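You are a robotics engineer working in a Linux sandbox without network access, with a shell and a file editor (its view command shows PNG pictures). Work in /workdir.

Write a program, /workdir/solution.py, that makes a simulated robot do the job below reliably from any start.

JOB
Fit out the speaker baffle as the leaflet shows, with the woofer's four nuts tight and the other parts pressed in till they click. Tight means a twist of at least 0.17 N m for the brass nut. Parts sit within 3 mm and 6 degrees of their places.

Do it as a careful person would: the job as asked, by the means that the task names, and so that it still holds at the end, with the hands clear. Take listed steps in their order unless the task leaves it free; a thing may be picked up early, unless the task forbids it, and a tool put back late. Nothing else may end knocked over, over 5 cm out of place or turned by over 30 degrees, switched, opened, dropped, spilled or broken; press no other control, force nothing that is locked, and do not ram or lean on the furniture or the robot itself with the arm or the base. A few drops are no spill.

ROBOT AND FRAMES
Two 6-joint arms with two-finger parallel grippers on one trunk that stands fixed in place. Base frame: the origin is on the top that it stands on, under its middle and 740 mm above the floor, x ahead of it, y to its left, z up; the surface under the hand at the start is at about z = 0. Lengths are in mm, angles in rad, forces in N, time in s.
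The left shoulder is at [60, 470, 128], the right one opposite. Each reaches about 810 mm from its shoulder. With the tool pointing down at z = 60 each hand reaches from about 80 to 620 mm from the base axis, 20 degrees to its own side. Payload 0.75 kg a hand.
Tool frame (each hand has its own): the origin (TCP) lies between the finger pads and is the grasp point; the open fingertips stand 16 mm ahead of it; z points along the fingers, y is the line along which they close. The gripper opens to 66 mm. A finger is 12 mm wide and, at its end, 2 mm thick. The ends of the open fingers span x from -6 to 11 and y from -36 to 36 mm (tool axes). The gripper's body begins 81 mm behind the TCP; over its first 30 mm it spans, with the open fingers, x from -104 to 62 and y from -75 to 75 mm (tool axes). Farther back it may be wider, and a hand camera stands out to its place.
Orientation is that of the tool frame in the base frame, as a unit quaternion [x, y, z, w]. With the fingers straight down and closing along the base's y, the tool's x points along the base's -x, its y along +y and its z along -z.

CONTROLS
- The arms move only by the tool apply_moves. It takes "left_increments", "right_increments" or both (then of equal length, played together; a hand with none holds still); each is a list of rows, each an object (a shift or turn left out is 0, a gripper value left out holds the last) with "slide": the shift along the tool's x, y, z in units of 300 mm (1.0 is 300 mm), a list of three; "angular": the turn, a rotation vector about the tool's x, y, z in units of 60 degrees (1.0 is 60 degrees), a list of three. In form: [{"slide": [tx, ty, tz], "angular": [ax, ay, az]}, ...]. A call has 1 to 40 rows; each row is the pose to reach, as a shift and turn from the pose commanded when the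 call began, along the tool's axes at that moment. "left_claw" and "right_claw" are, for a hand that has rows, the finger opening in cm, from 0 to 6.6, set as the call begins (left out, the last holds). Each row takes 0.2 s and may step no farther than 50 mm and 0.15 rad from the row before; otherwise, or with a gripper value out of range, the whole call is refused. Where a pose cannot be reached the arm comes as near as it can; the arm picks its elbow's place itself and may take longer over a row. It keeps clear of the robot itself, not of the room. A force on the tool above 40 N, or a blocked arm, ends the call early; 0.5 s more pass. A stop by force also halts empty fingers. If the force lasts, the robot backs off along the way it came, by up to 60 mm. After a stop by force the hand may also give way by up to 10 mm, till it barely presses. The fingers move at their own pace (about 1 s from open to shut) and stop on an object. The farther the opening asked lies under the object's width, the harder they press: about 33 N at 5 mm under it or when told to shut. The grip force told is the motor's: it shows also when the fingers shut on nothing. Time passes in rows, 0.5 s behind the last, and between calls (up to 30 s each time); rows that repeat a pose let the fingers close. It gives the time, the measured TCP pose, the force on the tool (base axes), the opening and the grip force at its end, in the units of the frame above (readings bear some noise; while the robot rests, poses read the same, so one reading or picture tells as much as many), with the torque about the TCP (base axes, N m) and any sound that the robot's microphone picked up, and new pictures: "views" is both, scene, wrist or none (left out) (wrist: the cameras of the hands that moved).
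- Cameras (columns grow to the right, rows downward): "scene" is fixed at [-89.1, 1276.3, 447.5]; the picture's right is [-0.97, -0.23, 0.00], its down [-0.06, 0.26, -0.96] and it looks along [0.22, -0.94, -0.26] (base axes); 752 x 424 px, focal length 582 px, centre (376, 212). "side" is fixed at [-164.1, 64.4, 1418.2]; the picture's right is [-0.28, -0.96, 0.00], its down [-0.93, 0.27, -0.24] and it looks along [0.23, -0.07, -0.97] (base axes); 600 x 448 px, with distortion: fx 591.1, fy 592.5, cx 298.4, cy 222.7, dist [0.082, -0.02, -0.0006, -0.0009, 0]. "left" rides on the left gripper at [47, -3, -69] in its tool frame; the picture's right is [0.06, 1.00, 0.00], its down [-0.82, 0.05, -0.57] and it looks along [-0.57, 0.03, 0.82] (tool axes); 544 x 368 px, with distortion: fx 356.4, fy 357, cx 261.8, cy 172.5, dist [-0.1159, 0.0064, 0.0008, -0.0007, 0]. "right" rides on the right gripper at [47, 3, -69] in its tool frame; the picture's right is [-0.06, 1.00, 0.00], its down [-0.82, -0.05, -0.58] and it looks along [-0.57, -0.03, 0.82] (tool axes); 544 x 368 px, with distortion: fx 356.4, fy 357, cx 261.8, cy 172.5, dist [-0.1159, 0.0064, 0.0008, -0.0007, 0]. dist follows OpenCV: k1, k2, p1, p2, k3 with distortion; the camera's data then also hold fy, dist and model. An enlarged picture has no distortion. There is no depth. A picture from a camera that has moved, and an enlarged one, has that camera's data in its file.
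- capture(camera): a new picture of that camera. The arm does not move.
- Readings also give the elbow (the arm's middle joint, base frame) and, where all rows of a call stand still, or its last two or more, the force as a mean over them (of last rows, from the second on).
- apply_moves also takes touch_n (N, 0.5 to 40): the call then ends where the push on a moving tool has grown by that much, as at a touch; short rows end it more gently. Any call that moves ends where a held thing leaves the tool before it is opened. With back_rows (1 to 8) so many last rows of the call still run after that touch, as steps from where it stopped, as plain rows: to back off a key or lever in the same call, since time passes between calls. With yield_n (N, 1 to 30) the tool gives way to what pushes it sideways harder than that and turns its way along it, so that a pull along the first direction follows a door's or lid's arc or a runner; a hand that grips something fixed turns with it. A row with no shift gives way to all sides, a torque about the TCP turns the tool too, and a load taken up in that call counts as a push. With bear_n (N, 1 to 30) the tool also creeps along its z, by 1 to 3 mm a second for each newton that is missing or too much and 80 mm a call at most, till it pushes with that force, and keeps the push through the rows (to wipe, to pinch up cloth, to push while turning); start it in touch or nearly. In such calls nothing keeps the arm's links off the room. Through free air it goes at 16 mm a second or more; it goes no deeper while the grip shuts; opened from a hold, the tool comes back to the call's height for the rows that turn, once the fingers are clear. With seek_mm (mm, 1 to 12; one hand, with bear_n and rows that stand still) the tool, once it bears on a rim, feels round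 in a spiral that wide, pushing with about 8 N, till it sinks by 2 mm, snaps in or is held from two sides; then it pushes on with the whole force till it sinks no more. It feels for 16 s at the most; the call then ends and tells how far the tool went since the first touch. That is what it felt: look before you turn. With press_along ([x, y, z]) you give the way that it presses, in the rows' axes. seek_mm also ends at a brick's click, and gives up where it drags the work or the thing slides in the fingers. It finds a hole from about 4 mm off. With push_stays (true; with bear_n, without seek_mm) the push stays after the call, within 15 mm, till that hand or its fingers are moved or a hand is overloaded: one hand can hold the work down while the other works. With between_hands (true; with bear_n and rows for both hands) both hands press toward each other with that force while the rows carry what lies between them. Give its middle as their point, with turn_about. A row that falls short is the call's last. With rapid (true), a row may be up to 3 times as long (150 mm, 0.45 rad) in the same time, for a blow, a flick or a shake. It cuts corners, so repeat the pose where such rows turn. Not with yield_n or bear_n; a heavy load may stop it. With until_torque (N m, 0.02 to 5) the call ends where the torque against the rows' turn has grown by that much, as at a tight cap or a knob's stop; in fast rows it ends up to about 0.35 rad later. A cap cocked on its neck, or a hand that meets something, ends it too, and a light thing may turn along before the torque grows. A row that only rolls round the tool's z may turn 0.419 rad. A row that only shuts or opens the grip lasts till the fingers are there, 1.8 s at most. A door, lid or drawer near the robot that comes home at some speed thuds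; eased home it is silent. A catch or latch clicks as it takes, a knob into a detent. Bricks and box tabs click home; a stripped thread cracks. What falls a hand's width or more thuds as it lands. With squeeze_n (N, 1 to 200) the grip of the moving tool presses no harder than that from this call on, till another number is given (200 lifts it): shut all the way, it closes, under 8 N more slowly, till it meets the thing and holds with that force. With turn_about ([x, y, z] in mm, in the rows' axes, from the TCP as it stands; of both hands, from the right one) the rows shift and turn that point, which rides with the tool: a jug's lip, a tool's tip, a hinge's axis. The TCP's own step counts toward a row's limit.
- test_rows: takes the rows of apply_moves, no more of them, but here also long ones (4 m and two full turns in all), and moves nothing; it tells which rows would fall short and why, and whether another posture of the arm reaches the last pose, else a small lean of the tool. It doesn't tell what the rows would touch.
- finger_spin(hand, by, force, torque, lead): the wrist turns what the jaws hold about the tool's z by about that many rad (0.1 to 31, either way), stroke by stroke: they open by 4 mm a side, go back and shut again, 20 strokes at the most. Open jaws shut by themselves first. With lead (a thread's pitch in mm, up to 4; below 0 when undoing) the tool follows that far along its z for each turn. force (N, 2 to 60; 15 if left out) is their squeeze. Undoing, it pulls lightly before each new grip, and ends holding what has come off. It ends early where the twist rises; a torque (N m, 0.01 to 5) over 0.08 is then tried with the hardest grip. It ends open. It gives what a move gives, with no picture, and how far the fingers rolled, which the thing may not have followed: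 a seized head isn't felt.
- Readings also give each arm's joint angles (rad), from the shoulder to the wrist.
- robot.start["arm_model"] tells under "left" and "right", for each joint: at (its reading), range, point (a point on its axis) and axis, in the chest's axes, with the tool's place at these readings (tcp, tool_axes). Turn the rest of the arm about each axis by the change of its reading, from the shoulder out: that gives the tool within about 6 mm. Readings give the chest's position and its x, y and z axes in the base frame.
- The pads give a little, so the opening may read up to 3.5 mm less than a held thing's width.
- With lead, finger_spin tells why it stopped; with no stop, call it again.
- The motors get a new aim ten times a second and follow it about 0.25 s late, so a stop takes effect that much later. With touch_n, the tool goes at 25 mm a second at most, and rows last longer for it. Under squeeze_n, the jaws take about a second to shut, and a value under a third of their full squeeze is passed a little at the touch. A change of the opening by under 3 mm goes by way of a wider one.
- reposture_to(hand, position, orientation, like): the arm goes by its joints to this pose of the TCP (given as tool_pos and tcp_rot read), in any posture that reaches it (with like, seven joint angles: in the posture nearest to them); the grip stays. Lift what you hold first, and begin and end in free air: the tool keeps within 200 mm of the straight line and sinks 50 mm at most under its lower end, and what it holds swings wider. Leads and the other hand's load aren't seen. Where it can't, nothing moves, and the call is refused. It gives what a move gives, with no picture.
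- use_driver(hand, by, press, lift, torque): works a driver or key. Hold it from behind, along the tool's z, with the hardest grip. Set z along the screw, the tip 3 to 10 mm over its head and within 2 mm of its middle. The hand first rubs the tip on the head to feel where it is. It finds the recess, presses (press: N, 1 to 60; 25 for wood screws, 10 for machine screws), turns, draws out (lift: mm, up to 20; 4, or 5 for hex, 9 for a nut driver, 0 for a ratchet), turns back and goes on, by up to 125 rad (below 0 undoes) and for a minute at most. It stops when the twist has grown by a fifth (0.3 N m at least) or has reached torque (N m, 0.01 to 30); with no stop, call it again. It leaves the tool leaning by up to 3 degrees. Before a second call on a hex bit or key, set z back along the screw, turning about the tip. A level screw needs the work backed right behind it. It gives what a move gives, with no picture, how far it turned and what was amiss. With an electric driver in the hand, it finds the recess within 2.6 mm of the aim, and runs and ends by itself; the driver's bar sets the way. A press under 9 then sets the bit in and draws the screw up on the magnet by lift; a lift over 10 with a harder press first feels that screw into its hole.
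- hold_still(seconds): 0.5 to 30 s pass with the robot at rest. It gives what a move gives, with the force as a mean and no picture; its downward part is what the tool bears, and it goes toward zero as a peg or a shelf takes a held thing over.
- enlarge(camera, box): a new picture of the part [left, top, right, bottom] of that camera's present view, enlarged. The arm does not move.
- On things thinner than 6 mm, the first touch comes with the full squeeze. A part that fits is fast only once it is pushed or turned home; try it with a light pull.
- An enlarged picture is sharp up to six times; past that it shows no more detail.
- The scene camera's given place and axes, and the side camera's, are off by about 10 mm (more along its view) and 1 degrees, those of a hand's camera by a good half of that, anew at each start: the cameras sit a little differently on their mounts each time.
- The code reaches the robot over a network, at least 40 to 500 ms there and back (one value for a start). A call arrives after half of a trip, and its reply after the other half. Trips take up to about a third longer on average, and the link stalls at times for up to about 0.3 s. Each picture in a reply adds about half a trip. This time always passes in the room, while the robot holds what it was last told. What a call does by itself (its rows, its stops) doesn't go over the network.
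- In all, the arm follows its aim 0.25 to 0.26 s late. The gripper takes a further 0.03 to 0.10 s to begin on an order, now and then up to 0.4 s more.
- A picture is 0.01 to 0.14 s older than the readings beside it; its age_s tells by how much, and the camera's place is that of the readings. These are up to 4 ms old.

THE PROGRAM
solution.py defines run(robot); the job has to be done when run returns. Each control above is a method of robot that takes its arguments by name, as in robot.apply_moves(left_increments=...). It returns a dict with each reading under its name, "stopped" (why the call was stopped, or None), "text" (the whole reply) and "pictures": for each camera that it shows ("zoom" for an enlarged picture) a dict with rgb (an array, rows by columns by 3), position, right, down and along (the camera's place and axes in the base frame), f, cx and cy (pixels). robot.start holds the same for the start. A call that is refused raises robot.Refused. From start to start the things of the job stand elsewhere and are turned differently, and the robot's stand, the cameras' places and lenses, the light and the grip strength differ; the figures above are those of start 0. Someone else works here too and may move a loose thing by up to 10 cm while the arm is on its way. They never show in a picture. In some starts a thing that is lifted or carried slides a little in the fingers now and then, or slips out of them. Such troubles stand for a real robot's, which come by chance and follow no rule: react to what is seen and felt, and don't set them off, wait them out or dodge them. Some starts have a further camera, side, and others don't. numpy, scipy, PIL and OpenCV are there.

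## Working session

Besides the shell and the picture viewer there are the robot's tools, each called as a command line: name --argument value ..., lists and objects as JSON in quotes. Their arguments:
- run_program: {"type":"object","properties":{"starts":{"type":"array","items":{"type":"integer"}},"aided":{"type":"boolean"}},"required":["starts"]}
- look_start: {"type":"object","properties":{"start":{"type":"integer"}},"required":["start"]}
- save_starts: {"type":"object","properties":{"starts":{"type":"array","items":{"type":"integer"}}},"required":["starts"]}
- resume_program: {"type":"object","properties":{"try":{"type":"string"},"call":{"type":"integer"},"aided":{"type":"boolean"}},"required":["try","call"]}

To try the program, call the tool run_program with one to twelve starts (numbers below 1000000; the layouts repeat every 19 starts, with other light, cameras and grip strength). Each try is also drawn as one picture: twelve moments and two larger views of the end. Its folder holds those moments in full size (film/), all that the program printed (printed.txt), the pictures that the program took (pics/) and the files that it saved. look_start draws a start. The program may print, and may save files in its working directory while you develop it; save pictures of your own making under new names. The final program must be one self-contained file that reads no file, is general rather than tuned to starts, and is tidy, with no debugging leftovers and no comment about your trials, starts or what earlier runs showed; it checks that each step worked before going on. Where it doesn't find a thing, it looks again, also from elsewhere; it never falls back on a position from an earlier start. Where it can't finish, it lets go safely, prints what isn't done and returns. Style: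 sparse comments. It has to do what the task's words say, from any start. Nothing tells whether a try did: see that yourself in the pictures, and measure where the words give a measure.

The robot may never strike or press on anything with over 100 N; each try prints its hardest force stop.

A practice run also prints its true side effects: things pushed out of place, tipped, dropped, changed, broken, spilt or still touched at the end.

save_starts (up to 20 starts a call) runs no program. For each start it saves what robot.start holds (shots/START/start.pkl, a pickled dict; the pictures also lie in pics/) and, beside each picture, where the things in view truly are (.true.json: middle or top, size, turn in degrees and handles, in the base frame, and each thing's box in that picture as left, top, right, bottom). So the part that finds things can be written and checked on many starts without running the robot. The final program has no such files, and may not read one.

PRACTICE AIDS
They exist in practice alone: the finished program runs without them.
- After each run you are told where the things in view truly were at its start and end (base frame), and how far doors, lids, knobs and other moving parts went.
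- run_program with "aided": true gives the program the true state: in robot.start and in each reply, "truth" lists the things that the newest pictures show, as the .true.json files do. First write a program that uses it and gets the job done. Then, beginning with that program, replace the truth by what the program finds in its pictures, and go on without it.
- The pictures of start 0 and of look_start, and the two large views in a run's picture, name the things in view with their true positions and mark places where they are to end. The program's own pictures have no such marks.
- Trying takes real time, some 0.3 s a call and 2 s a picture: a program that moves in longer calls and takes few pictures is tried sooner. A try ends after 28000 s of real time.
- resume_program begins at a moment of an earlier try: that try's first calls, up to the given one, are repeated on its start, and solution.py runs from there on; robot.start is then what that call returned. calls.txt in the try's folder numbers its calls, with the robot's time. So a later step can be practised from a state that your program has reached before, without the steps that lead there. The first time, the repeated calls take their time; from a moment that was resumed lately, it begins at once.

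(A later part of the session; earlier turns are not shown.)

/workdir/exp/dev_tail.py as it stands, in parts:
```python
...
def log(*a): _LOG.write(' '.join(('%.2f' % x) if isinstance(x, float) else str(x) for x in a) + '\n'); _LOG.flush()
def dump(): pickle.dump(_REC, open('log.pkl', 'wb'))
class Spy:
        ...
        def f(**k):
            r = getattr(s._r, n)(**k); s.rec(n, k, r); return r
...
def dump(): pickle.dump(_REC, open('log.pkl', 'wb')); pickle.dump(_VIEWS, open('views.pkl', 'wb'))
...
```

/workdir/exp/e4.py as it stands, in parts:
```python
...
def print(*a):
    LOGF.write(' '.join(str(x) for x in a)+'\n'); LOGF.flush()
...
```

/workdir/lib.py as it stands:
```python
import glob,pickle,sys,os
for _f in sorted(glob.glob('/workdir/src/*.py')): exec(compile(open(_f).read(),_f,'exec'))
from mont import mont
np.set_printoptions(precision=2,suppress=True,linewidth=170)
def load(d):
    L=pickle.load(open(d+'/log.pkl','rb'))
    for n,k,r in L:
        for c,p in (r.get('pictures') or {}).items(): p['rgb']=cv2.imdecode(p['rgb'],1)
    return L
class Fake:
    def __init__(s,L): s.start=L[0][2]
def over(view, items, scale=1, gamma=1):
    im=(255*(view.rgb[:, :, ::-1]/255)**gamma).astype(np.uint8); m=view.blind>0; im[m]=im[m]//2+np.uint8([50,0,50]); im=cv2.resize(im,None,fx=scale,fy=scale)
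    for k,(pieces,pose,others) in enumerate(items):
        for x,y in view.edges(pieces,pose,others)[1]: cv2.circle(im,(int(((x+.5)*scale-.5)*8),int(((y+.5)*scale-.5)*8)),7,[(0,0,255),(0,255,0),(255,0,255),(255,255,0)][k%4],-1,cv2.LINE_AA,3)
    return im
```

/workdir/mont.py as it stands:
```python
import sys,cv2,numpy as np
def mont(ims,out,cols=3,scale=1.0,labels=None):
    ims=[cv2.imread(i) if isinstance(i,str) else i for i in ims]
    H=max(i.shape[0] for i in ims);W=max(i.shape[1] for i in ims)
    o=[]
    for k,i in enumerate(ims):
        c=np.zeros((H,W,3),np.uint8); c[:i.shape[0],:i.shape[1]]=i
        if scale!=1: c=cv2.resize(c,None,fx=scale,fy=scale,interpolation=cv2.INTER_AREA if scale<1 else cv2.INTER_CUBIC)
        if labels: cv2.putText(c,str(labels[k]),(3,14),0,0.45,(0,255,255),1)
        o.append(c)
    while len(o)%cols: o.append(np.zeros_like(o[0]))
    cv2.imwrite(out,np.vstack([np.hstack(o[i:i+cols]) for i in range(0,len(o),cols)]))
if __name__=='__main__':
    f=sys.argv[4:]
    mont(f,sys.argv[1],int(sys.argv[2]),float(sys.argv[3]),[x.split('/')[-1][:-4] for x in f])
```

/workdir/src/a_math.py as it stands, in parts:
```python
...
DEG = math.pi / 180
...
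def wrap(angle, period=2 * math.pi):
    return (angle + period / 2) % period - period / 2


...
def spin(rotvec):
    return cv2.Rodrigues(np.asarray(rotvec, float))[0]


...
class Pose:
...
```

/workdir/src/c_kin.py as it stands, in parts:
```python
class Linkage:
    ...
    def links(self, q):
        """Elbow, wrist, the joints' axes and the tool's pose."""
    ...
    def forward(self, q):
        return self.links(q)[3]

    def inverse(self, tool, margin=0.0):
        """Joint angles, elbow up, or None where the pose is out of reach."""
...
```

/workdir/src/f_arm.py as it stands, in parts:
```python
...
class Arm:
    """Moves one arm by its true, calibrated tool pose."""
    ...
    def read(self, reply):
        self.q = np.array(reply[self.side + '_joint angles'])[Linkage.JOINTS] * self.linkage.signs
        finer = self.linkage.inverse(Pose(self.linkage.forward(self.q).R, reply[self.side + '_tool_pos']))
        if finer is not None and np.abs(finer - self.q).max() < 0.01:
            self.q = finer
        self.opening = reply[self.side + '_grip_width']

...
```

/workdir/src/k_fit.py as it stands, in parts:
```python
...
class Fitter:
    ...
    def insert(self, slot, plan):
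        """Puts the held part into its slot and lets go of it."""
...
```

resume_program --try "012_start20" --call 503 --aided true

```text
start 20: the program ran to its end; ended at 1156 s after 115 calls; force stops 0; side effects: none; picture: runs/013_start20/film.png
truly, at the start (base frame, mm): speaker baffle middle [315.0, 30.0, 29.0], turned -90.0 degrees; woofer middle [375.0, 295.0, 38.0], turned -86.0 degrees; brass nut middle [477.0, 150.0, 11.0], turned -87.0 degrees; brass nut middle [196.0, 389.0, 10.0], turned -9.0 degrees; brass nut middle [316.0, 465.0, 9.0], turned -83.0 degrees; brass nut middle [288.0, 390.0, 18.0], turned -157.0 degrees; tweeter middle [413.0, -265.0, 25.0], turned -90.0 degrees; port tube middle [393.0, -338.0, 42.0], turned -83.0 degrees; crossover board middle [342.0, -190.0, 22.0], turned -90.0 degrees; large coil middle [342.0, -260.0, 20.0], turned -90.0 degrees; small coil middle [273.0, -368.0, 9.0], turned -168.0 degrees; large capacitor middle [237.0, -440.0, 17.0], turned 165.0 degrees; small capacitor middle [166.0, -366.0, 13.0], turned -60.0 degrees; resistor middle [182.0, -324.0, 6.0], turned -66.0 degrees; speaker board middle [330.0, 30.0, 5.0], turned -90.0 degrees; speaker leaflet middle [599.0, 50.0, 133.0], turned -91.0 degrees
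truly, at the end (base frame, mm): speaker baffle middle [310.0, 31.0, 29.0], turned -91.0 degrees; woofer middle [311.0, 113.0, 62.0], turned -91.0 degrees; brass nut middle [259.0, 167.0, 44.0], turned 37.0 degrees; brass nut middle [196.0, 389.0, 10.0], turned -9.0 degrees; brass nut middle [315.0, 466.0, 9.0], turned -83.0 degrees; brass nut middle [326.0, 447.0, 11.0], turned 91.0 degrees; tweeter middle [297.0, -3.0, 39.0], turned -69.0 degrees; port tube middle [369.0, -12.0, 52.0], turned 57.0 degrees; crossover board middle [309.0, -79.0, 52.0], turned -91.0 degrees; large coil middle [342.0, -260.0, 20.0], turned -90.0 degrees; small coil middle [273.0, -368.0, 9.0], turned -168.0 degrees; large capacitor middle [237.0, -440.0, 17.0], turned 165.0 degrees; small capacitor middle [166.0, -366.0, 13.0], turned -60.0 degrees; resistor middle [182.0, -324.0, 6.0], turned -66.0 degrees; speaker board middle [330.0, 30.0, 5.0], turned -90.0 degrees; speaker leaflet middle [599.0, 50.0, 133.0], turned -91.0 degrees
```

```bash
cd /workdir; cut -c1-190 runs/013_start20/out.txt; head -c 600 runs/013_start20/printed.txt
```

```text
 carrier [1.3 2.8 1.8] yaw -88.83 z 10.84 0.64 978 0.52 81
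 review [ 0.7 -0.5 -0. ] 0.78 445 T[313, -86, 47] tilt 0 yaw -90 T[313, 33, 29] tilt 0 yaw -90
AT [ 0.  3. 11.] [1.  0.9 1.7] F[1.9 1.5 1.5] Mz -0.02 w 0.1/22 t 1021  clicks 3
  push 4 [0.6 0.4 0. ] F[0.7 1.5 9.1] Mz 0.00 w 0.1/21 t 1022 heard: snap
  push 8 [0.6 0.2 0.1] F[ 3.9  5.9 20.4] Mz -0.02 w 0.1/21 t 1023 
  push 12 [0.6 0.1 0.1] F[ 5.5  8.1 27.1] Mz -0.07 w 0.1/22 t 1024 
  relax F[0.2 0.  1.4] Mz 0.00 w 0.1/22 t 1025 
  up F[-1.2 -0.3 -3. ] Mz 0.01 w 0.1/22 t 1027 
AT [ 0. 40. 11.] [1.2 0.3 1.7] F[1.2 2.2 2. ] Mz -0.01 w 0.1/22 t 1034  clicks 4
  push 2 [ 0.5 -0.3  0. ] F[1.  3.1 1.1] Mz 0.02 w 0.1/21 t 1036 
  push 4 [ 0.3 -0.4 -0.2] F[-0.7 -1.5  5.1] Mz 0.02 w 0.1/21 t 1037 
  push 8 [ 0.3 -0.5 -0.2] F[ 3.5  3.7 17.8] Mz 0.00 w 0.1/22 t 1038 
  push 12 [ 0.3 -0.6 -0.2] F[ 3.8  6.2 25.9] Mz 0.01 w 0.1/22 t 1039 
  relax F[-2.9 -3.4 -2. ] Mz -0.02 w 0.1/22 t 1040 
  up F[-0.9 -1.5 -2.9] Mz -0.01 w 0.1/22 t 1042 
AT [ 0.  63.5 26. ] [ 0.6 -0.4  0.1] F[-0.9 -0.3 -2. ] Mz 0.03 w 0.1/22 t 1050  clicks 4
  push 2 [-0.  -1.3  0.2] F[0.9 1.9 2.5] Mz -0.05 w 0.1/22 t 1051 
  push 4 [-0.3 -1.5 -1.4] F[4.2 3.6 7.5] Mz -0.03 w 0.1/21 t 1052 
  push 8 [-0.3 -1.5 -1.3] F[ 4.9  5.3 18.5] Mz 0.02 w 0.1/21 t 1054 
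  push 12 [-0.4 -1.6 -1.3] F[ 5.7  6.3 25.4] Mz 0.02 w 0.1/22 t 1055 
  relax F[-2.9 -2.9 -1.6] Mz -0.04 w 0.1/22 t 1056 
  up F[-0.4 -0.5 -3. ] Mz -0.01 w 0.1/22 t 1057 
AT [  0. -62.  11.] [-0.7 -0.5  0.2] F[ 0.4  1.  11.7] Mz -0.03 w 0.1/22 t 1063  clicks 4
  push 2 [-0.7 -0.6  0.2] F[ 0.9  4.1 14.4] Mz 0.00 w 0.1/22 t 1064 
  push 4 [-0.7 -0.6  0.2] F[ 2.8  5.4 17. ] Mz 0.01 w 0.1/22 t 1066 
  push 8 [-0.6 -0.8  0.2] F[ 4.   8.1 22.7] Mz -0.02 w 0.1/22 t 1067 
  push 12 [-0.7 -0.9  0.3] F[ 3.6  7.6 33.5] Mz 0.01 w 0.1/22 t 1068 
  relax F[0.3 2.3 3.9] Mz 0.02 w 0.1/22 t 1069 
  up F[ 0.2 -0.7 -3.3] Mz -0.01 w 0.1/22 t 1070 
AT [20. 40. 11.] [0.8 0.4 1.7] F[2.4 2.7 1.8] Mz 0.01 w 0.1/21 t 1078  clicks 4
  push 2 [ 0.4 -0.5  0. ] F[0.1 0.3 0.5] Mz -0.01 w 0.1/22 t 1079 
  push 4 [ 0.4 -0.5 -0.1] F[-1.   2.2  9.8] Mz -0.01 w 0.1/22 t 1080 
  push 8 [ 0.4 -0.7 -0.1] F[ 4.3  6.1 18.2] Mz -0.06 w 0.1/21 t 1081 
  push 12 [ 0.4 -0.7  0.1] F[ 3.   5.5 25.5] Mz 0.01 w 0.1/22 t 1082 
  relax F[-1.6 -1.1  0. ] Mz -0.03 w 0.1/21 t 1083 
  up F[-0.4 -1.3 -3. ] Mz -0.06 w 0.1/22 t 1085 
AT [18. 80. 11.] [ 0.4 -0.  -0.7] F[4.  5.1 2. ] Mz -0.01 w 0.1/22 t 1091  clicks 4
  push 2 [ 0.3 -0.1 -0.5] F[ 2.3  2.  10.3] Mz -0.01 w 0.1/22 t 1092 
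  push 4 [ 0.5 -0.1 -0.5] F[-0.3  0.1 14. ] Mz 0.04 w 0.1/21 t 1093 
  push 8 [ 0.4 -0.2 -0.4] F[ 4.8  5.2 21.9] Mz 0.02 w 0.1/22 t 1094 
  push 12 [ 0.4 -0.3 -0.3] F[ 6.9  6.4 31.3] Mz -0.01 w 0.1/22 t 1096 
  relax F[0.6 0.4 5.8] Mz 0.02 w 0.1/22 t 1096 
  up F[-1.2 -0.6 -3.1] Mz -0.04 w 0.1/22 t 1098 
SIDE [1. 0. 0.] F[5.8 6.  0.2] Mz -0.03 w 0.1/21 t 1105 
  side 2 [ 1.  -1.2 -4.4] F[ 4.6  6.9 -0.1] Mz 0.01 w 0.1/21 t 1106 
  side 4 [ 3.1 -0.3 -6.4] F[5.5 7.  0.4] Mz -0.01 w 0.1/22 t 1107 
  side 6 [ 3.8 -1.3 -6.5] F[ 6.5  9.6 -0.7] Mz -0.02 w 0.1/22 t 1108 
  side 8 [ 4.3 -1.6 -6.2] F[ 6.6  9.6 -0.5] Mz 0.05 w 0.1/22 t 1109 heard: pop
 carrier [-0.9 -1.8 -2.4] yaw -88.90 z 8.42 0.75 723 0.77 91
 review [0.  0.1 0.6] 0.78 264 T[313, -87, 46] tilt 0 yaw -90 T[313, 32, 29] tilt 0 yaw -90
SIDE [ 0. -1.  0.] F[-4.6 -6.8 -1.1] Mz 0.02 w 0.1/23 t 1118 
  side 2 [-0.4 -0.2 -0.1] F[3.2 4.1 0.9] Mz 0.05 w 0.1/23 t 1119 
  side 4 [-1.2 -2.6 -1. ] F[4.5 5.5 0.7] Mz -0.01 w 0.1/22 t 1120 
  side 6 [-0.7 -3.2 -3. ] F[8.2 6.9 3.2] Mz -0.01 w 0.1/23 t 1121 heard: snap
  side 8 [-0.6 -3.3 -3. ] F[10.5  9.2  3.7] Mz -0.05 w 0.1/22 t 1122 
  side 10 [-0.5 -3.4 -3. ] F[11.8 10.2  1.5] Mz 0.01 w 0.1/23 t 1123 
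  side 12 [-0.4 -3.4 -2.9] F[14.8 12.   1.2] Mz 0.01 w 0.1/23 t 1124 
  side 14 [ 0.6 -4.6 -2.6] F[14.8 11.8  1.7] Mz 0.03 w 0.1/23 t 1125 
  side 16 [ 1.3 -6.  -2.6] F[14.7 10.6  2.9] Mz 0.00 w 0.1/22 t 1126 
  side 18 [ 1.7 -6.9 -2.7] F[13.6 10.1  1.8] Mz -0.01 w 0.1/23 t 1127 
  side 20 [ 2.5 -8.3 -2.6] F[15.1 10.9  2.3] Mz -0.01 w 0.1/23 t 1128 heard: pop
 carrier [-5.4 -0.6 -2.2] yaw -90.00 z 6.20 0.63 530 0.86 91
 review [ 0.9 -0.   3.7] 0.78 218 T[308, -88, 47] tilt 0 yaw -91 T[310, 31, 29] tilt 0 yaw -91
GRIP F[-4.  -9.6  5. ] Mz -0.05 w 53.4/28 t 1142 
  pull 1 [-0.4  0.2  1.1] F[-1.  -3.6 -0.3] Mz 0.00 w 53.4/29 t 1143 
  pull 2 [-0.5  0.3  1.3] F[-1.2 -4.7 -2.2] Mz 0.06 w 53.4/28 t 1144 
  pull 3 [-0.3  0.5  1.7] F[-3.2 -7.8 -5.2] Mz 0.08 w 53.4/29 t 1145 
  pull 4 [-0.2  0.5  3. ] F[-2.6 -6.7 -4.7] Mz 0.08 w 53.4/29 t 1147 
  pull 6 [-0.2  0.4  3.9] F[-2.8 -8.  -6.2] Mz 0.08 w 53.4/29 t 1148 
  pull 8 [0.2 0.9 5.4] F[-3.4 -7.5 -7.1] Mz -0.15 w 53.4/29 t 1149 
  pull 11 [ 3.   8.2 20.8] F[ 0.1  0.4 -4.3] Mz 0.04 w 53.4/29 t 1150 
back F[ 3.6  3.9 18.2] Mz -0.11 w 53.4/29 t 1153 
open F[1.4 2.7 9. ] Mz -0.05 w 65.4/0 t 1154 
 carrier [ 0.9 -1.2  1.1] yaw -89.94 z 7.30 0.40 601 0.75 59
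 review [-0.6 -0.1 -3.1] 0.23 303 T[309, -79, 52] tilt 15 yaw -91 T[310, 31, 29] tilt 0 yaw -91
END 1156.10
```

```bash
cd /workdir; cat src/c_kin.py; python3 - <<'E'
import pickle
L=pickle.load(open('runs/012_start20/log.pkl','rb'))
for i in (516,520,525):
    t=L[i][2]['text']; print(t[:t.find('truth')][:1200]); print()
E
```

```text
class Linkage:
    """One arm's kinematics: waist, shoulder, elbow, forearm roll, wrist pitch, wrist roll."""

    JOINTS = [0, 1, 3, 4, 5, 6]

    def __init__(self, model, chest):
        points = np.array(model['point']) + chest
        self.shoulder = points[1]
        self.upper = norm(points[3] - points[1])
        self.fore = norm(points[5] - points[3])
        self.hand = norm(np.add(model['tcp'], chest) - points[5])
        self.crank = angle_between(points[3] - points[1], UP) * np.sign(model['at'][1] + 0.2) - model['at'][1]
        mirror = np.sign(model['axis'][0][2])
        self.signs = vec(mirror, 1, 1, mirror, 1, mirror)
        self.limits = np.sort(np.array(model['range'])[self.JOINTS] * self.signs[:, None], axis=1)

    def links(self, q):
        """Elbow, wrist, the joints' axes and the tool's pose."""
        waist = spin(UP * q[0])
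        elbow = self.shoulder + waist @ vec(math.sin(q[1] + self.crank), 0, math.cos(q[1] + self.crank)) * self.upper
        fore = waist @ spin(EY * (q[1] + q[2]))
        wrist = elbow + fore[:, 2] * self.fore
        rolled = fore @ spin(UP * q[3])
        R = rolled @ spin(EY * q[4]) @ spin(UP * q[5])
        axes = np.array([UP, waist[:, 1], waist[:, 1], fore[:, 2], rolled[:, 1], R[:, 2]])
        return elbow, wrist, axes, Pose(R, wrist + R[:, 2] * self.hand)

    def forward(self, q):
        return self.links(q)[3]

    def inverse(self, tool, margin=0.0):
        """Joint angles, elbow up, or None where the pose is out of reach."""
        d = tool.p - tool.axis * self.hand - self.shoulder
        span = norm(d)
        if not abs(self.upper - self.fore) < span < self.upper + self.fore:
            return None
        q = np.zeros(6)
        q[0] = math.atan2(d[1], d[0])
        inner = math.acos((self.upper ** 2 + span ** 2 - self.fore ** 2) / (2 * self.upper * span))
        q[1] = angle_between(d, UP) - inner - self.crank
        q[2] = math.acos((span ** 2 - self.upper ** 2 - self.fore ** 2) / (2 * self.upper * self.fore)) + self.crank
        M = (spin(UP * q[0]) @ spin(EY * (q[1] + q[2]))).T @ tool.R
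        q[3:] = math.atan2(M[1, 2], M[0, 2]), math.acos(np.clip(M[2, 2], -1, 1)), math.atan2(M[2, 1], -M[2, 0])
        inside = (q >= self.limits[:, 0] + margin).all() and (q <= self.limits[:, 1] - margin).all()
        return q if inside else None
time: 1047.2
left_tool_pos: [261.7, 435.1, 247.4]
left_tcp_rot: [0.012, 0.985, -0.019, -0.172]
left_contact_force: [0.6, -0.2, -0.7]
left_moment: [0.0, -0.02, 0.04]
left_grip_width: 65.5
left_finger_force: 0.1
left_joint angles: [0.105, -0.291, 0.0, 1.854, 0.073, 1.92, 0.093]
left_elbow: [30.9, 472.7, 432.4]
right_tool_pos: [379.5, -97.1, 83.0]
right_tcp_rot: [-0.373, 0.927, -0.023, -0.023]
right_contact_force: [-1.2, -2.0, -3.8]
right_moment: [0.08, 0.0, 0.05]
right_grip_width: 41.4
right_finger_force: 28.7
right_joint angles: [0.871, 0.567, 0.0, 1.23, -0.021, 1.408, 0.11]
right_elbow: [197.6, -310.3, 350.0]
right joints allow a turn about the tool's z of: [2.967, -3.142]
chest position: [-0.1, 0.0, 128.0]
chest axes: [[1.0, 0.0, 0.0], [0.0, 1.0, 0.0], [0.0, 0.0, 1.0]

time: 1057.8
left_tool_pos: [261.7, 435.1, 247.4]
left_tcp_rot: [0.012, 0.985, -0.019, -0.172]
left_contact_force: [-0.1, 0.2, 0.0]
left_mean force: [0.0, 0.0, 0.1]
left_moment: [-0.01, -0.01, 0.0]
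left_grip_width: 65.5
left_finger_force: 0.0
left_joint angles: [0.105, -0.291, 0.0, 1.854, 0.073, 1.92, 0.093]
left_elbow: [30.9, 472.7, 432.4]
right_tool_pos: [381.1, -95.1, 67.3]
right_tcp_rot: [-0.373, 0.928, -0.018, -0.009]
right_contact_force: [0.4, 0.2, 0.8]
right_mean force: [1.95, -1.77, 7.32]
right_moment: [0.11, -0.05, 0.0]
right_grip_width: 41.4
right_finger_force: 28.7
right_joint angles: [0.873, 0.567, 0.0, 1.281, -0.026, 1.326, 0.113]
right_elbow: [197.2, -307.9, 351.2]
right joints allow a turn about the tool's z of: [2.793, -3.142]
the right tool went since the first touch: [0.5, -1.2, -11.4]
chest position: [-0.1, 0.0, 128.0]
chest axes: [[1.0, 0.0, 0.0], [0.0, 1.0, 0.0], [0.0, 0.0, 1.0]]
stopped in row 5 (right hand): it sank and bears again, or is held from two sides; the commanded pose is now the measured on

time: 1063.6
left_tool_pos: [261.7, 435.1, 247.4]
left_tcp_rot: [0.012, 0.985, -0.019, -0.172]
left_contact_force: [-0.6, 0.8, 0.6]
left_mean force: [-0.13, -0.23, -0.34]
left_moment: [0.01, -0.01, 0.0]
left_grip_width: 65.5
left_finger_force: 0.1
left_joint angles: [0.105, -0.291, 0.0, 1.854, 0.073, 1.92, 0.093]
left_elbow: [30.9, 472.7, 432.4]
right_tool_pos: [380.3, -96.2, 61.9]
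right_tcp_rot: [-0.374, 0.927, -0.02, -0.018]
right_contact_force: [1.1, 2.6, 1.7]
right_mean force: [6.92, 7.97, 34.41]
right_moment: [-0.05, 0.16, 0.01]
right_grip_width: 41.5
right_finger_force: 29.4
right_joint angles: [0.869, 0.583, 0.0, 1.274, -0.019, 1.339, 0.106]
right_elbow: [203.1, -305.3, 347.1]
right joints allow a turn about the tool's z of: [2.967, -3.142]
chest position: [-0.1, 0.0, 128.0]
chest axes: [[1.0, 0.0, 0.0], [0.0, 1.0, 0.0], [0.0, 0.0, 1.0]]
heard: snap
stops so far: 1, the hardest at 40 N
stopped in row 3 (right hand): the force on the tool passed its limit at 40 N (the readings are from after the stop); the commanded pose is now the measured on
```

```bash
cd /workdir; cat > tmp/j1.py <<'E'
import sys; sys.path.insert(0,'/workdir')
from lib import *
def log(*a): pass
def chain(d):
    L=pickle.load(open(d+'/log.pkl','rb')); st=L[0][2]
    for p in st['pictures'].values(): p['rgb']=cv2.imdecode(p['rgb'],1)
    out={}
    for side in ('left','right'):
        A=Arm(Fake(L),side); K=A.linkage; C=K.forward(A.q); rows=[]
        for i,(n,k,r) in enumerate(L):
            if n!='apply_moves' or side+'_increments' not in k: continue
            q0=A.q.copy(); A.read(r); row=k[side+'_increments'][-1]
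            C=C@Pose(spin(np.array(row['angular'])*60*DEG),np.array(row['slide'])*300)
            reset='now the measured one' in r['text']
            if reset: C=K.forward(A.q)
            qc=K.inverse(C)
            if qc is None: continue
            elbow,wrist,axes,tool=K.links(A.q); piv=np.array([K.shoulder]*2+[elbow]+[wrist]*3)
            F=np.array(r[side+'_contact_force']); M=np.array(r[side+'_moment'])
            tau=(np.cross((tool.p-piv)/1000,F)*axes).sum(1)+axes@M
            rows.append(dict(i=i,q=A.q.copy(),dq=A.q-q0,lag=wrap(qc-A.q),tau=tau,reset=reset,F=F,n=len(k[side+'_increments']),z=tool.p[2],w=A.opening,ff=r[side+'_finger_force'],short='out of reach' in r['text']))
        out[side]=rows
    return out
if __name__=='__main__':
    D={d:chain(d) for d in sys.argv[1:]}
    pickle.dump(D,open('/tmp/chain.pkl','wb'))
    for d,o in D.items():
        for side,rows in o.items():
            rows=[r for r in rows if not r['reset']]
            lag=np.array([r['lag'] for r in rows]); tau=np.array([r['tau'] for r in rows])
            res=[]
            for j in range(6):
                A=np.c_[lag[:,j],np.ones(len(lag))]; x=np.linalg.lstsq(A,-tau[:,j],rcond=None)[0]
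                res.append('%6.1f %5.2f (%.2f)'%(x[0],x[1],np.std(A@x+tau[:,j])))
            print(d[-7:],side[0],len(rows),' | '.join(res))
E
python3 tmp/j1.py runs/012_start{20,22,24,29,31,33,35}
```

```text
start20 l 301    5.7  0.04 (0.26) |   43.8 -0.08 (1.21) |   71.1  0.51 (1.31) |   -0.5  0.00 (0.14) |    4.9  0.05 (0.63) |    0.2  0.00 (0.03)
start20 r 233   21.2 -0.01 (0.28) |  123.6  0.63 (2.24) |  154.6  0.64 (1.79) |    4.1  0.02 (0.14) |    1.8  0.16 (0.72) |    0.6  0.00 (0.03)
start22 l 376    3.3  0.01 (0.23) |    8.1  0.19 (1.87) |   18.7  0.24 (1.71) |    2.3 -0.01 (0.14) |    0.6  0.12 (0.63) |    0.1  0.00 (0.03)
start22 r 135    8.1 -0.01 (0.32) |   53.0  0.35 (1.78) |   83.9  0.31 (1.67) |    1.4  0.02 (0.13) |   -3.0  0.20 (1.06) |    0.3 -0.00 (0.03)
start24 l 298    9.3  0.01 (0.26) |   35.3  0.18 (1.19) |   78.4  0.19 (1.18) |    2.2 -0.00 (0.13) |   12.6  0.05 (0.65) |    0.3 -0.00 (0.03)
start24 r 225    0.1 -0.01 (0.31) |    4.6  0.69 (2.88) |   -0.1  0.51 (2.34) |    0.0  0.01 (0.14) |   -0.1  0.07 (0.90) |   -0.0 -0.00 (0.03)
start29 l 34   -1.8 -0.06 (0.29) |   32.7  0.99 (1.58) |   38.4  0.10 (1.44) |   -2.4 -0.07 (0.09) |   29.5  0.25 (0.71) |    1.5 -0.01 (0.02)
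start29 r 580    2.6  0.01 (0.28) |   18.0  0.05 (1.84) |   22.5  0.04 (1.99) |    0.7  0.01 (0.12) |    0.3 -0.01 (0.91) |    0.2 -0.00 (0.03)
start31 l 94    2.5  0.12 (0.61) |   17.6  0.17 (1.72) |    2.8  0.15 (1.53) |    1.1  0.04 (0.16) |    0.0  0.11 (0.81) |   -0.0  0.00 (0.03)
start31 r 525   15.2 -0.02 (0.26) |   36.4  0.32 (1.09) |  108.3  0.38 (1.19) |    1.1 -0.01 (0.13) |    2.2  0.07 (0.70) |    0.6 -0.00 (0.03)
start33 l 282    1.0 -0.05 (0.33) |   28.6  0.44 (1.71) |   33.3  0.57 (1.64) |    4.5 -0.02 (0.15) |   -4.2  0.20 (0.90) |    0.4 -0.00 (0.03)
start33 r 218   11.7 -0.01 (0.30) |   80.9  0.45 (1.77) |  120.4  0.27 (1.53) |    1.8 -0.01 (0.15) |   14.8  0.08 (0.66) |    0.1 -0.00 (0.03)
start35 l 360    4.3 -0.03 (0.25) |   73.0  0.73 (1.86) |   50.7  0.34 (1.75) |    1.6 -0.00 (0.12) |   10.8  0.14 (0.63) |    0.2 -0.00 (0.03)
start35 r 118    7.3  0.04 (0.36) |  138.6  1.04 (2.78) |  124.9  1.31 (2.91) |    1.8 -0.02 (0.18) |   60.2  0.29 (1.21) |    0.6  0.00 (0.03)
```

```bash
cd /workdir; cat > tmp/j2.py <<'E'
import pickle,numpy as np,sys
np.set_printoptions(precision=1,suppress=True,linewidth=170)
D=pickle.load(open('/tmp/chain.pkl','rb'))
rows=D['runs/012_start20']['right']
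for r in rows:
    if 478<r['i']<525: print(r['i'],r['n'],'R' if r['reset'] else ' ','dq',np.clip(r['dq']*1e3,-99,99),'lag',r['lag']*1e3,r['F'])
E
python3 tmp/j2.py
```

```text
479 6   dq [ 99.  99. -99.   0. -99.  99.] lag [  7.5  19.5 -15.3  -7.1   2.    9.2] [-2.4 -6.6 -0.7]
481 7   dq [-99.  -99.   99.   -5.1 -99.  -99. ] lag [ 1.  16.5  5.  -9.8  1.7  5.2] [1.5 2.2 2.5]
483 6   dq [  1.1  56.3  40.2  -1.9 -88.5   1. ] lag [ -0.7  14.8   5.2 -10.3  -0.6   3.6] [0.8 1.1 2.4]
484 1   dq [-1.5  2.7  0.9  2.  -0.6 -1.5] lag [  0.8  12.1   4.3 -12.3  -0.    5.1] [ 1.3  2.1 11.6]
485 3   dq [  0.  -23.  -20.9   0.   55.9  -1. ] lag [  1.4 -20.9 -11.  -10.1   4.1   5.9] [-0.6 -0.2 -4. ]
486 9   dq [ 99.   92.7 -99.    3.9  99.   99. ] lag [ 3.4 18.1 -2.  -3.3  1.9  7.4] [-0.6  0.  -0.6]
488 5   dq [ -4.3  36.1  27.5   1.  -58.6   1.7] lag [-1.8 15.2  7.7 -1.9 -3.9  6.8] [0.4 1.6 0.9]
490 2   dq [ 3.8  2.7  8.6 -0.  -6.3 -0.1] lag [ 2.6 16.6  3.7 -1.   0.  -3.4] [1.8 1.4 1.1]
491 2   dq [ -3.9   4.9  -6.6   4.   11.7 -12. ] lag [-1.8 13.1 -9.8 -4.2  1.2  4. ] [-3.3 -3.8 -1. ]
492 2   dq [  3.3  -1.3  10.1  -5.  -21.9  13.3] lag [  3.4 -17.3  -1.1  -6.9   6.2   4.7] [ 4.6  5.4 -0.6]
493 2   dq [-0.4 -0.1 -9.6 -0.  22.7 -0.4] lag [ -3.9 -19.2 -15.3  -0.6   6.6  -7.1] [-0.9 -0.8 -4.3]
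494 2   dq [ -2.5  -3.6   2.1   3.1 -12.5 -10.5] lag [ -2.4 -17.9   0.7  -1.8   1.5  -2.1] [ 4.5  5.7 -0.8]
495 4   dq [ 1.2 -0.1  8.  -2.1 -9.9  4.2] lag [ 3.7 16.8 -0.4 -5.4  3.2  5.1] [2.2 2.  1.4]
496 4   dq [ 1.5  3.3  2.3  4.  -4.7  1.5] lag [ 2.2 16.2 -0.1 -4.9  1.9  2.8] [-0.1 -0.8  0.6]
497 4   dq [-1.9  0.1  3.9 -1.9 -9.   2.1] lag [-1.9 18.9 -0.3 -7.4  4.9  0.7] [-0.3  1.   1.2]
498 5 R dq [ 3.  20.8 -5.4 -3.   0.6  2. ] lag [0. 0. 0. 0. 0. 0.] [0.5 1.3 7.1]
499 3   dq [ -0.3  -6.8  11.5  -0.  -13.6  -2.3] lag [ 0.3 35.2  3.9 -0.1 13.   2.3] [ 2.6  3.3 17.1]
500 1   dq [-0.3 -1.4  2.9  1.1 -4.5  0.6] lag [ 0.3  1.4 -2.9 -1.1  4.5 -0.6] [1.5 3.8 6.1]
501 1   dq [ 0.1  1.2 -2.6  0.   4.4 -0. ] lag [ 0.3  0.2 -0.3 -1.1  0.1 -0.6] [-1.1 -4.  -0.3]
502 6   dq [ -2.  -58.5 -65.4  -0.1  99.   -2. ] lag [  2.3 -12.  -26.3  -1.   19.7   1.3] [-0.4 -1.3 -3.9]
504 11   dq [-99.  -99.   99.   21.1 -99.  -99. ] lag [  7.3  19.2  -9.9 -17.3  20.4  17.7] [0.6 1.7 2.5]
506 7   dq [ 21.8  99.  -19.5 -24.1 -47.7  99. ] lag [  9.8  20.4  -9.8 -17.1  22.7  23.6] [0.5 0.3 2.2]
508 6   dq [  1.3  55.   31.2   0.1 -83.2  10.3] lag [  0.2  15.9  -2.2 -11.1  15.7  16.1] [0.5 1.4 1.8]
509 1   dq [-4.3  1.1 -0.1  5.  -1.  -0.4] lag [  4.5  14.7  -2.1 -16.1  16.7  16.4] [0.9 1.7 7.6]
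510 3   dq [ -0.8 -28.6 -20.1  -0.1  55.6  -2.8] lag [  6.4 -16.3 -22.  -15.2  25.5  18.6] [-0.6 -0.4 -5. ]
511 10   dq [ 99.   99.  -99.  -11.9  99.   64.1] lag [  2.5  24.4 -37.1  -4.3  26.6   3. ] [-5.9 -6.4 -2.5]
513 4   dq [ -5.7  17.4  42.1  10.  -71.5 -14.7] lag [-1.1 17.9 -6.5 -0.3 12.4  3.7] [0.7 2.2 0.6]
515 2   dq [  3.   -3.1  27.6   7.  -20.5   9. ] lag [  5.3 -11.4 -17.   -6.2  20.4   7.5] [ 4.5  5.  -0.8]
516 2   dq [  1.8   1.8 -11.3 -12.   16.4  -0.2] lag [  3.6 -14.3 -32.7  -4.4  21.1  -1.8] [-1.2 -2.  -3.8]
517 2   dq [ -3.3  -3.1   6.3  11.  -21.1  -8.3] lag [  0.4 -15.1 -20.9  -4.7  24.3   4.2] [ 2.1  3.7 -2.6]
518 2   dq [ 1.8  0.1 -8.9 -6.  19.8  8.8] lag [  6.4 -14.4 -33.9  -7.9  26.3   7.2] [-1.2 -2.6 -4.7]
519 4   dq [  2.8  -0.3   4.4  -0.1 -13.1  -6.2] lag [ 3.3 15.5 -8.2 -2.5 10.9  4.1] [1.8 1.3 0. ]
520 5 R dq [  0.7   4.5  49.4 -10.  -68.9   8.7] lag [ 0.  0. -0.  0.  0.  0.] [0.4 0.2 0.8]
521 3   dq [ -3.5  13.9 -24.5   9.   28.6  -6.6] lag [-4.3 18.8 -6.9  4.5  0.7 -3.1] [-6.1 -6.7  1.3]
522 3   dq [ 0.5 -0.6  2.7 -2.  -2.2  0.6] lag [-0.5 30.1 13.   1.9  2.6 -0.6] [ 4.   6.4 10.1]
523 3   dq [-0.8  3.   1.4  2.  -0.5 -0.9] lag [ 0.8 38.2 20.1 -1.9  1.2  0.9] [ 5.9  5.6 18.3]
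524 3   dq [ 1.1  0.6  7.3 -1.9 -5.9  1. ] lag [-1.1 56.2 21.9  1.6  6.4 -1. ] [ 2.9  3.  19.5]
```

```bash
cd /workdir; cat > tmp/j3.py <<'E'
import pickle,numpy as np,sys
np.set_printoptions(precision=1,suppress=True,linewidth=170)
D=pickle.load(open('/tmp/chain.pkl','rb'))
ALL=[[] for _ in range(6)]
for d,o in D.items():
  for side,rows in o.items():
    out=[]
    for j in range(6):
        rev=[];same=[]
        for a,b in zip(rows,rows[1:]):
            if a['reset'] or b['reset'] or a['short'] or b['short'] or a['F'][2]>4 or b['F'][2]>4: continue
            if np.abs(b['dq'][:5]).max()>0.12 or abs(b['dq'][5])>0.12: continue
            if min(abs(a['dq'][j]),abs(b['dq'][j]))<0.002: continue
            s=np.sign(b['dq'][j]); x=(b['lag'][j]-a['lag'][j])*s*1e3
            (rev if s!=np.sign(a['dq'][j]) else same).append(x)
            ALL[j].append((s!=np.sign(a['dq'][j]),x,abs(b['dq'][j])*1e3,b['n'],abs(a['dq'][j])*1e3,a['n']))
        if len(rev)>4: out.append('%4.1f±%3.1f %4.1f±%3.1f'%(np.median(rev)/2,np.std(rev),np.median(same),np.std(same)))
        else: out.append(' '*17)
    print(d[-2:],side[0],' | '.join(out))
for j in range(6):
    A=np.array(ALL[j]); print('joint',j)
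    for rv in (1,0):
        print('  rev' if rv else '  same',' '.join('[%d-%d] %.1f±%.1f(%d)'%(lo,hi,np.median(A[m,1]),np.std(A[m,1]),m.sum()) for lo,hi in ((2,4),(4,8),(8,16),(16,40),(40,120)) if (m:=(A[:,0]==rv)&(A[:,2]>=lo)&(A[:,2]<hi)).sum()>3))
E
python3 tmp/j3.py
```

```text
20 l  2.2±1.7 -1.9±1.0 | 15.9±12.7 -2.3±6.9 |  7.1±5.6 -1.9±6.0 |  0.5±3.7 -2.9±4.4 |  1.7±5.0 -1.8±5.6 |  0.8±5.5 -4.3±6.8
20 r  2.2±2.2 -2.3±1.9 |  0.9±15.5 -3.6±2.1 |  6.8±7.9 -1.8±4.2 |  0.8±2.6 -2.2±2.6 |  2.5±5.7 -2.6±5.1 |  1.6±3.1 -3.2±4.8
22 l  1.5±2.4 -3.4±2.2 | 12.1±9.3 -0.7±7.9 |  5.8±9.2 -2.4±6.0 |  1.2±3.1 -1.9±4.5 |  1.3±5.4 -0.2±5.8 |  1.8±5.3 -5.5±6.1
22 r  2.2±2.0 -2.2±2.0 |  3.7±15.8 -1.8±6.8 |  4.9±9.7 -3.8±9.8 |  0.5±3.6 -2.9±4.0 |  2.2±7.3 -1.6±7.7 |  0.9±4.1 -4.0±4.8
24 l  2.0±2.8 -2.0±1.6 | 15.1±16.6 -1.0±3.6 |  4.9±4.3 -3.1±4.1 |  0.7±2.7 -1.8±3.0 |  1.5±5.8 -2.8±4.7 |  1.4±6.1 -7.5±7.4
24 r  1.9±3.2 -3.6±2.2 | 13.4±20.2 -0.1±18.0 |  5.6±26.5 -3.3±29.2 |  0.9±7.0 -4.6±5.8 |  1.5±8.4 -3.4±14.3 |  1.5±5.0 -4.3±46.1
29 l                   |                   |                   |                   |                   |                  
29 r  1.8±2.2 -2.3±3.3 | 12.0±19.5 -0.0±14.9 |  6.2±8.9 -2.0±10.8 |  0.8±3.5 -3.1±3.7 |  2.7±5.7 -0.8±7.7 |  1.4±6.2 -5.0±7.2
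31 l  2.6±2.7 -2.2±3.5 |                   |  7.1±12.0  0.2±23.4 |  1.9±6.8 -2.3±3.0 |  2.5±11.5 -2.1±23.9 |  1.4±5.3 -1.6±3.1
31 r  1.8±1.8 -2.9±3.1 | 10.9±14.6 -0.8±3.1 |  6.2±5.3 -1.0±4.6 |  0.5±3.6 -0.9±4.5 |  2.1±4.4 -1.2±4.8 |  1.7±4.7 -7.1±5.6
33 l  1.7±2.2 -2.0±2.7 | 14.5±14.1 -1.6±5.7 |  5.4±8.7 -1.7±7.8 |  0.6±3.5 -2.6±2.5 |  1.3±6.8 -2.7±11.4 |  2.5±6.9 -4.6±5.0
33 r  2.3±3.4 -2.3±3.6 | 13.8±15.7 -2.3±6.9 |  4.9±5.0 -3.6±4.9 |  1.8±3.0 -3.8±2.1 |  1.8±5.3 -3.0±5.7 |  1.3±4.9 -2.6±4.3
35 l  1.6±2.1 -2.2±1.2 |  4.3±17.1 -1.0±9.6 |  5.3±7.4 -1.2±4.6 |  1.0±4.4 -3.0±3.8 |  0.9±5.1 -1.6±5.3 |  2.0±5.7 -6.0±7.3
35 r  2.1±1.5 -2.1±0.0 |                   |  5.5±5.4 -2.7±7.3 |  1.1±3.3 -1.7±3.0 |  2.8±5.3 -2.1±5.3 |  0.7±3.3 -2.5±6.3
joint 0
  rev [2-4] 5.2±2.4(155) [4-8] 3.7±1.8(283) [8-16] 2.0±2.4(142) [16-40] 2.3±3.3(19) [40-120] 2.6±3.2(6)
  same [2-4] -2.2±2.2(43) [4-8] -3.4±2.6(40) [8-16] -2.7±3.4(11) [16-40] 1.9±4.0(5)
joint 1
  rev [2-4] 28.2±14.5(35) [4-8] 28.1±13.8(25) [8-16] 25.2±11.5(25) [16-40] 18.3±18.8(38) [40-120] 1.1±16.7(43)
  same [2-4] -2.0±10.0(84) [4-8] -0.3±6.7(101) [8-16] -2.1±9.4(92) [16-40] -0.8±11.3(92) [40-120] -1.2±13.1(76)
joint 2
  rev [2-4] 14.7±10.1(66) [4-8] 13.7±6.1(138) [8-16] 10.4±5.4(179) [16-40] 8.9±16.3(136) [40-120] 8.1±9.2(77)
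  same [2-4] -1.8±6.8(90) [4-8] -2.1±6.8(141) [8-16] -3.3±9.6(135) [16-40] -0.1±11.7(95) [40-120] -1.9±23.2(64)
joint 3
  rev [2-4] 3.2±3.4(99) [4-8] 2.0±3.8(203) [8-16] -0.3±4.0(139) [16-40] 2.1±4.7(39)
  same [2-4] -2.1±3.5(98) [4-8] -3.1±3.7(92) [8-16] -3.8±5.6(39) [16-40] -1.9±3.6(8)
joint 4
  rev [2-4] 5.8±6.7(79) [4-8] 6.4±5.4(131) [8-16] 2.9±4.3(206) [16-40] -0.0±6.8(124) [40-120] 4.6±6.7(140)
  same [2-4] -2.8±7.5(64) [4-8] -1.8±5.2(127) [8-16] -1.1±5.5(170) [16-40] -5.1±5.9(76) [40-120] 1.5±13.0(149)
joint 5
  rev [2-4] 5.7±5.3(110) [4-8] 4.5±5.0(169) [8-16] 2.0±4.7(209) [16-40] 0.2±5.7(83) [40-120] 1.5±6.3(12)
  same [2-4] -3.0±18.0(100) [4-8] -5.1±6.0(135) [8-16] -7.8±7.1(108) [16-40] -6.1±12.7(44) [40-120] -0.3±21.1(19)
```

```bash
cd /workdir; cat > tmp/j4.py <<'E'
import pickle,numpy as np,sys
np.set_printoptions(precision=2,suppress=True,linewidth=170)
D=pickle.load(open('/tmp/chain.pkl','rb'))
for key,side in (('runs/012_start20','right'),('runs/012_start31','right'),('runs/012_start20','left')):
    rows=D[key][side]; X=[];Y=[]
    for a,b in zip(rows,rows[1:]):
        if a['reset'] or b['reset'] or a['short'] or b['short'] or np.abs(b['dq']).max()>0.04 or abs(a['w']-b['w'])>1: continue
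        X.append(b['lag']-a['lag']); Y.append(b['tau']-a['tau'])
    X=np.array(X);Y=np.array(Y); W=np.linalg.lstsq(X,Y,rcond=None)[0]
    print(key,side,len(X)); print(W.T); print('res',np.std(Y-X@W,axis=0),'tot',np.std(Y,axis=0))
E
python3 tmp/j4.py; python3 - <<'E'
import pickle
L=pickle.load(open('/workdir/runs/012_start20/log.pkl','rb'))
print(L[516][1]); print(L[0][2]['arm_model']['right'])
E
```

```text
runs/012_start20 right 97
[[ -44.53   -2.4     0.49   -9.39   -3.18    8.64]
 [  73.88  -65.43 -180.02  117.22  -91.17  -20.76]
 [  17.69   -0.49 -242.98   60.15 -150.5   -22.9 ]
 [ -13.91   -1.15   -1.98   -8.26   -2.04   -1.09]
 [ -23.55   31.59 -108.82  -14.82  -87.68   -8.97]
 [  -2.7     0.03    0.48   -2.71    0.47   -2.68]]
res [0.39 1.47 1.05 0.16 0.34 0.03] tot [0.42 2.78 2.53 0.17 1.07 0.03]
runs/012_start31 right 240
[[ -59.51   -1.19    4.8   -22.01    6.67    5.26]
 [ -30.63  -38.47 -127.42   10.7   -60.91   -7.12]
 [ -37.98   12.08 -221.35   -4.32 -119.06  -11.74]
 [ -24.8     0.44    3.43  -17.31   -0.54   -0.12]
 [ -10.56   30.33  -93.85    0.56  -65.56   -3.96]
 [   2.15    0.16   -0.66   -1.68   -1.07   -1.78]]
res [0.32 0.89 0.96 0.15 0.37 0.03] tot [0.38 1.59 2.22 0.17 1.03 0.04]
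runs/012_start20 left 101
[[ -34.75   -1.18   -3.23  -17.41   -2.66    0.34]
 [  -7.36  -41.21 -154.5   -22.92  -49.57  -32.4 ]
 [ -15.66   15.11 -243.63  -32.66 -119.07  -28.32]
 [ -15.52   -1.13   -2.3   -12.63    1.79   -3.21]
 [  -0.     32.79 -100.72  -11.55  -79.8    -3.1 ]
 [  -3.36    0.1     0.19   -2.59    0.57   -1.32]]
res [0.3  1.21 1.04 0.15 0.39 0.04] tot [0.32 2.26 2.5  0.17 0.98 0.04]
{'right_increments': [{'slide': [-0.011147374611484982, -0.005664897703521584, -0.028446417026770282], 'angular': [0.008426359082957498, -0.011365660368348997, -0.010084161074748207]}, {'slide': [-0.011147374611484982, -0.005664897703521584, -0.028446417026770282], 'angular': [0.008426359082957495, -0.011365660368348993, -0.010084161074748204]}]}
{'at': [0.85486, -0.01745, 0.0, 1.346, 0.00227, 1.82282, 0.85277], 'range': [[-3.05433, 3.05433], [-1.81514, 1.22173], [0.0, 0.0], [0.03491, 3.10669], [-3.05433, 3.05433], [-1.8326, 2.19911], [-3.05433, 3.05433]], 'point': [[60.0, -470.0, -48.0], [60.0, -470.0, 0.0], [60.0, -470.0, 0.0], [95.6, -429.0, 301.0], [223.1, -282.6, 349.0], [286.8, -209.3, 373.0], [285.9, -209.9, 268.3]], 'axis': [[0.0, 0.0, 1.0], [-0.7545, 0.6563, 0.0], [0.0, 0.0, 0.0], [-0.7545, 0.6563, 0.0], [0.6371, 0.7324, 0.24], [-0.7549, 0.6559, 0.0023], [-0.008, -0.0058, -1.0]], 'slides': [False, False, False, False, False, False, False], 'tcp': [285.2, -210.5, 173.3], 'tool_axes': [[-1.0, -0.0018, 0.0073], [-0.0018, 1.0, -0.0058], [-0.0072, -0.0058, -1.0]]}
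```

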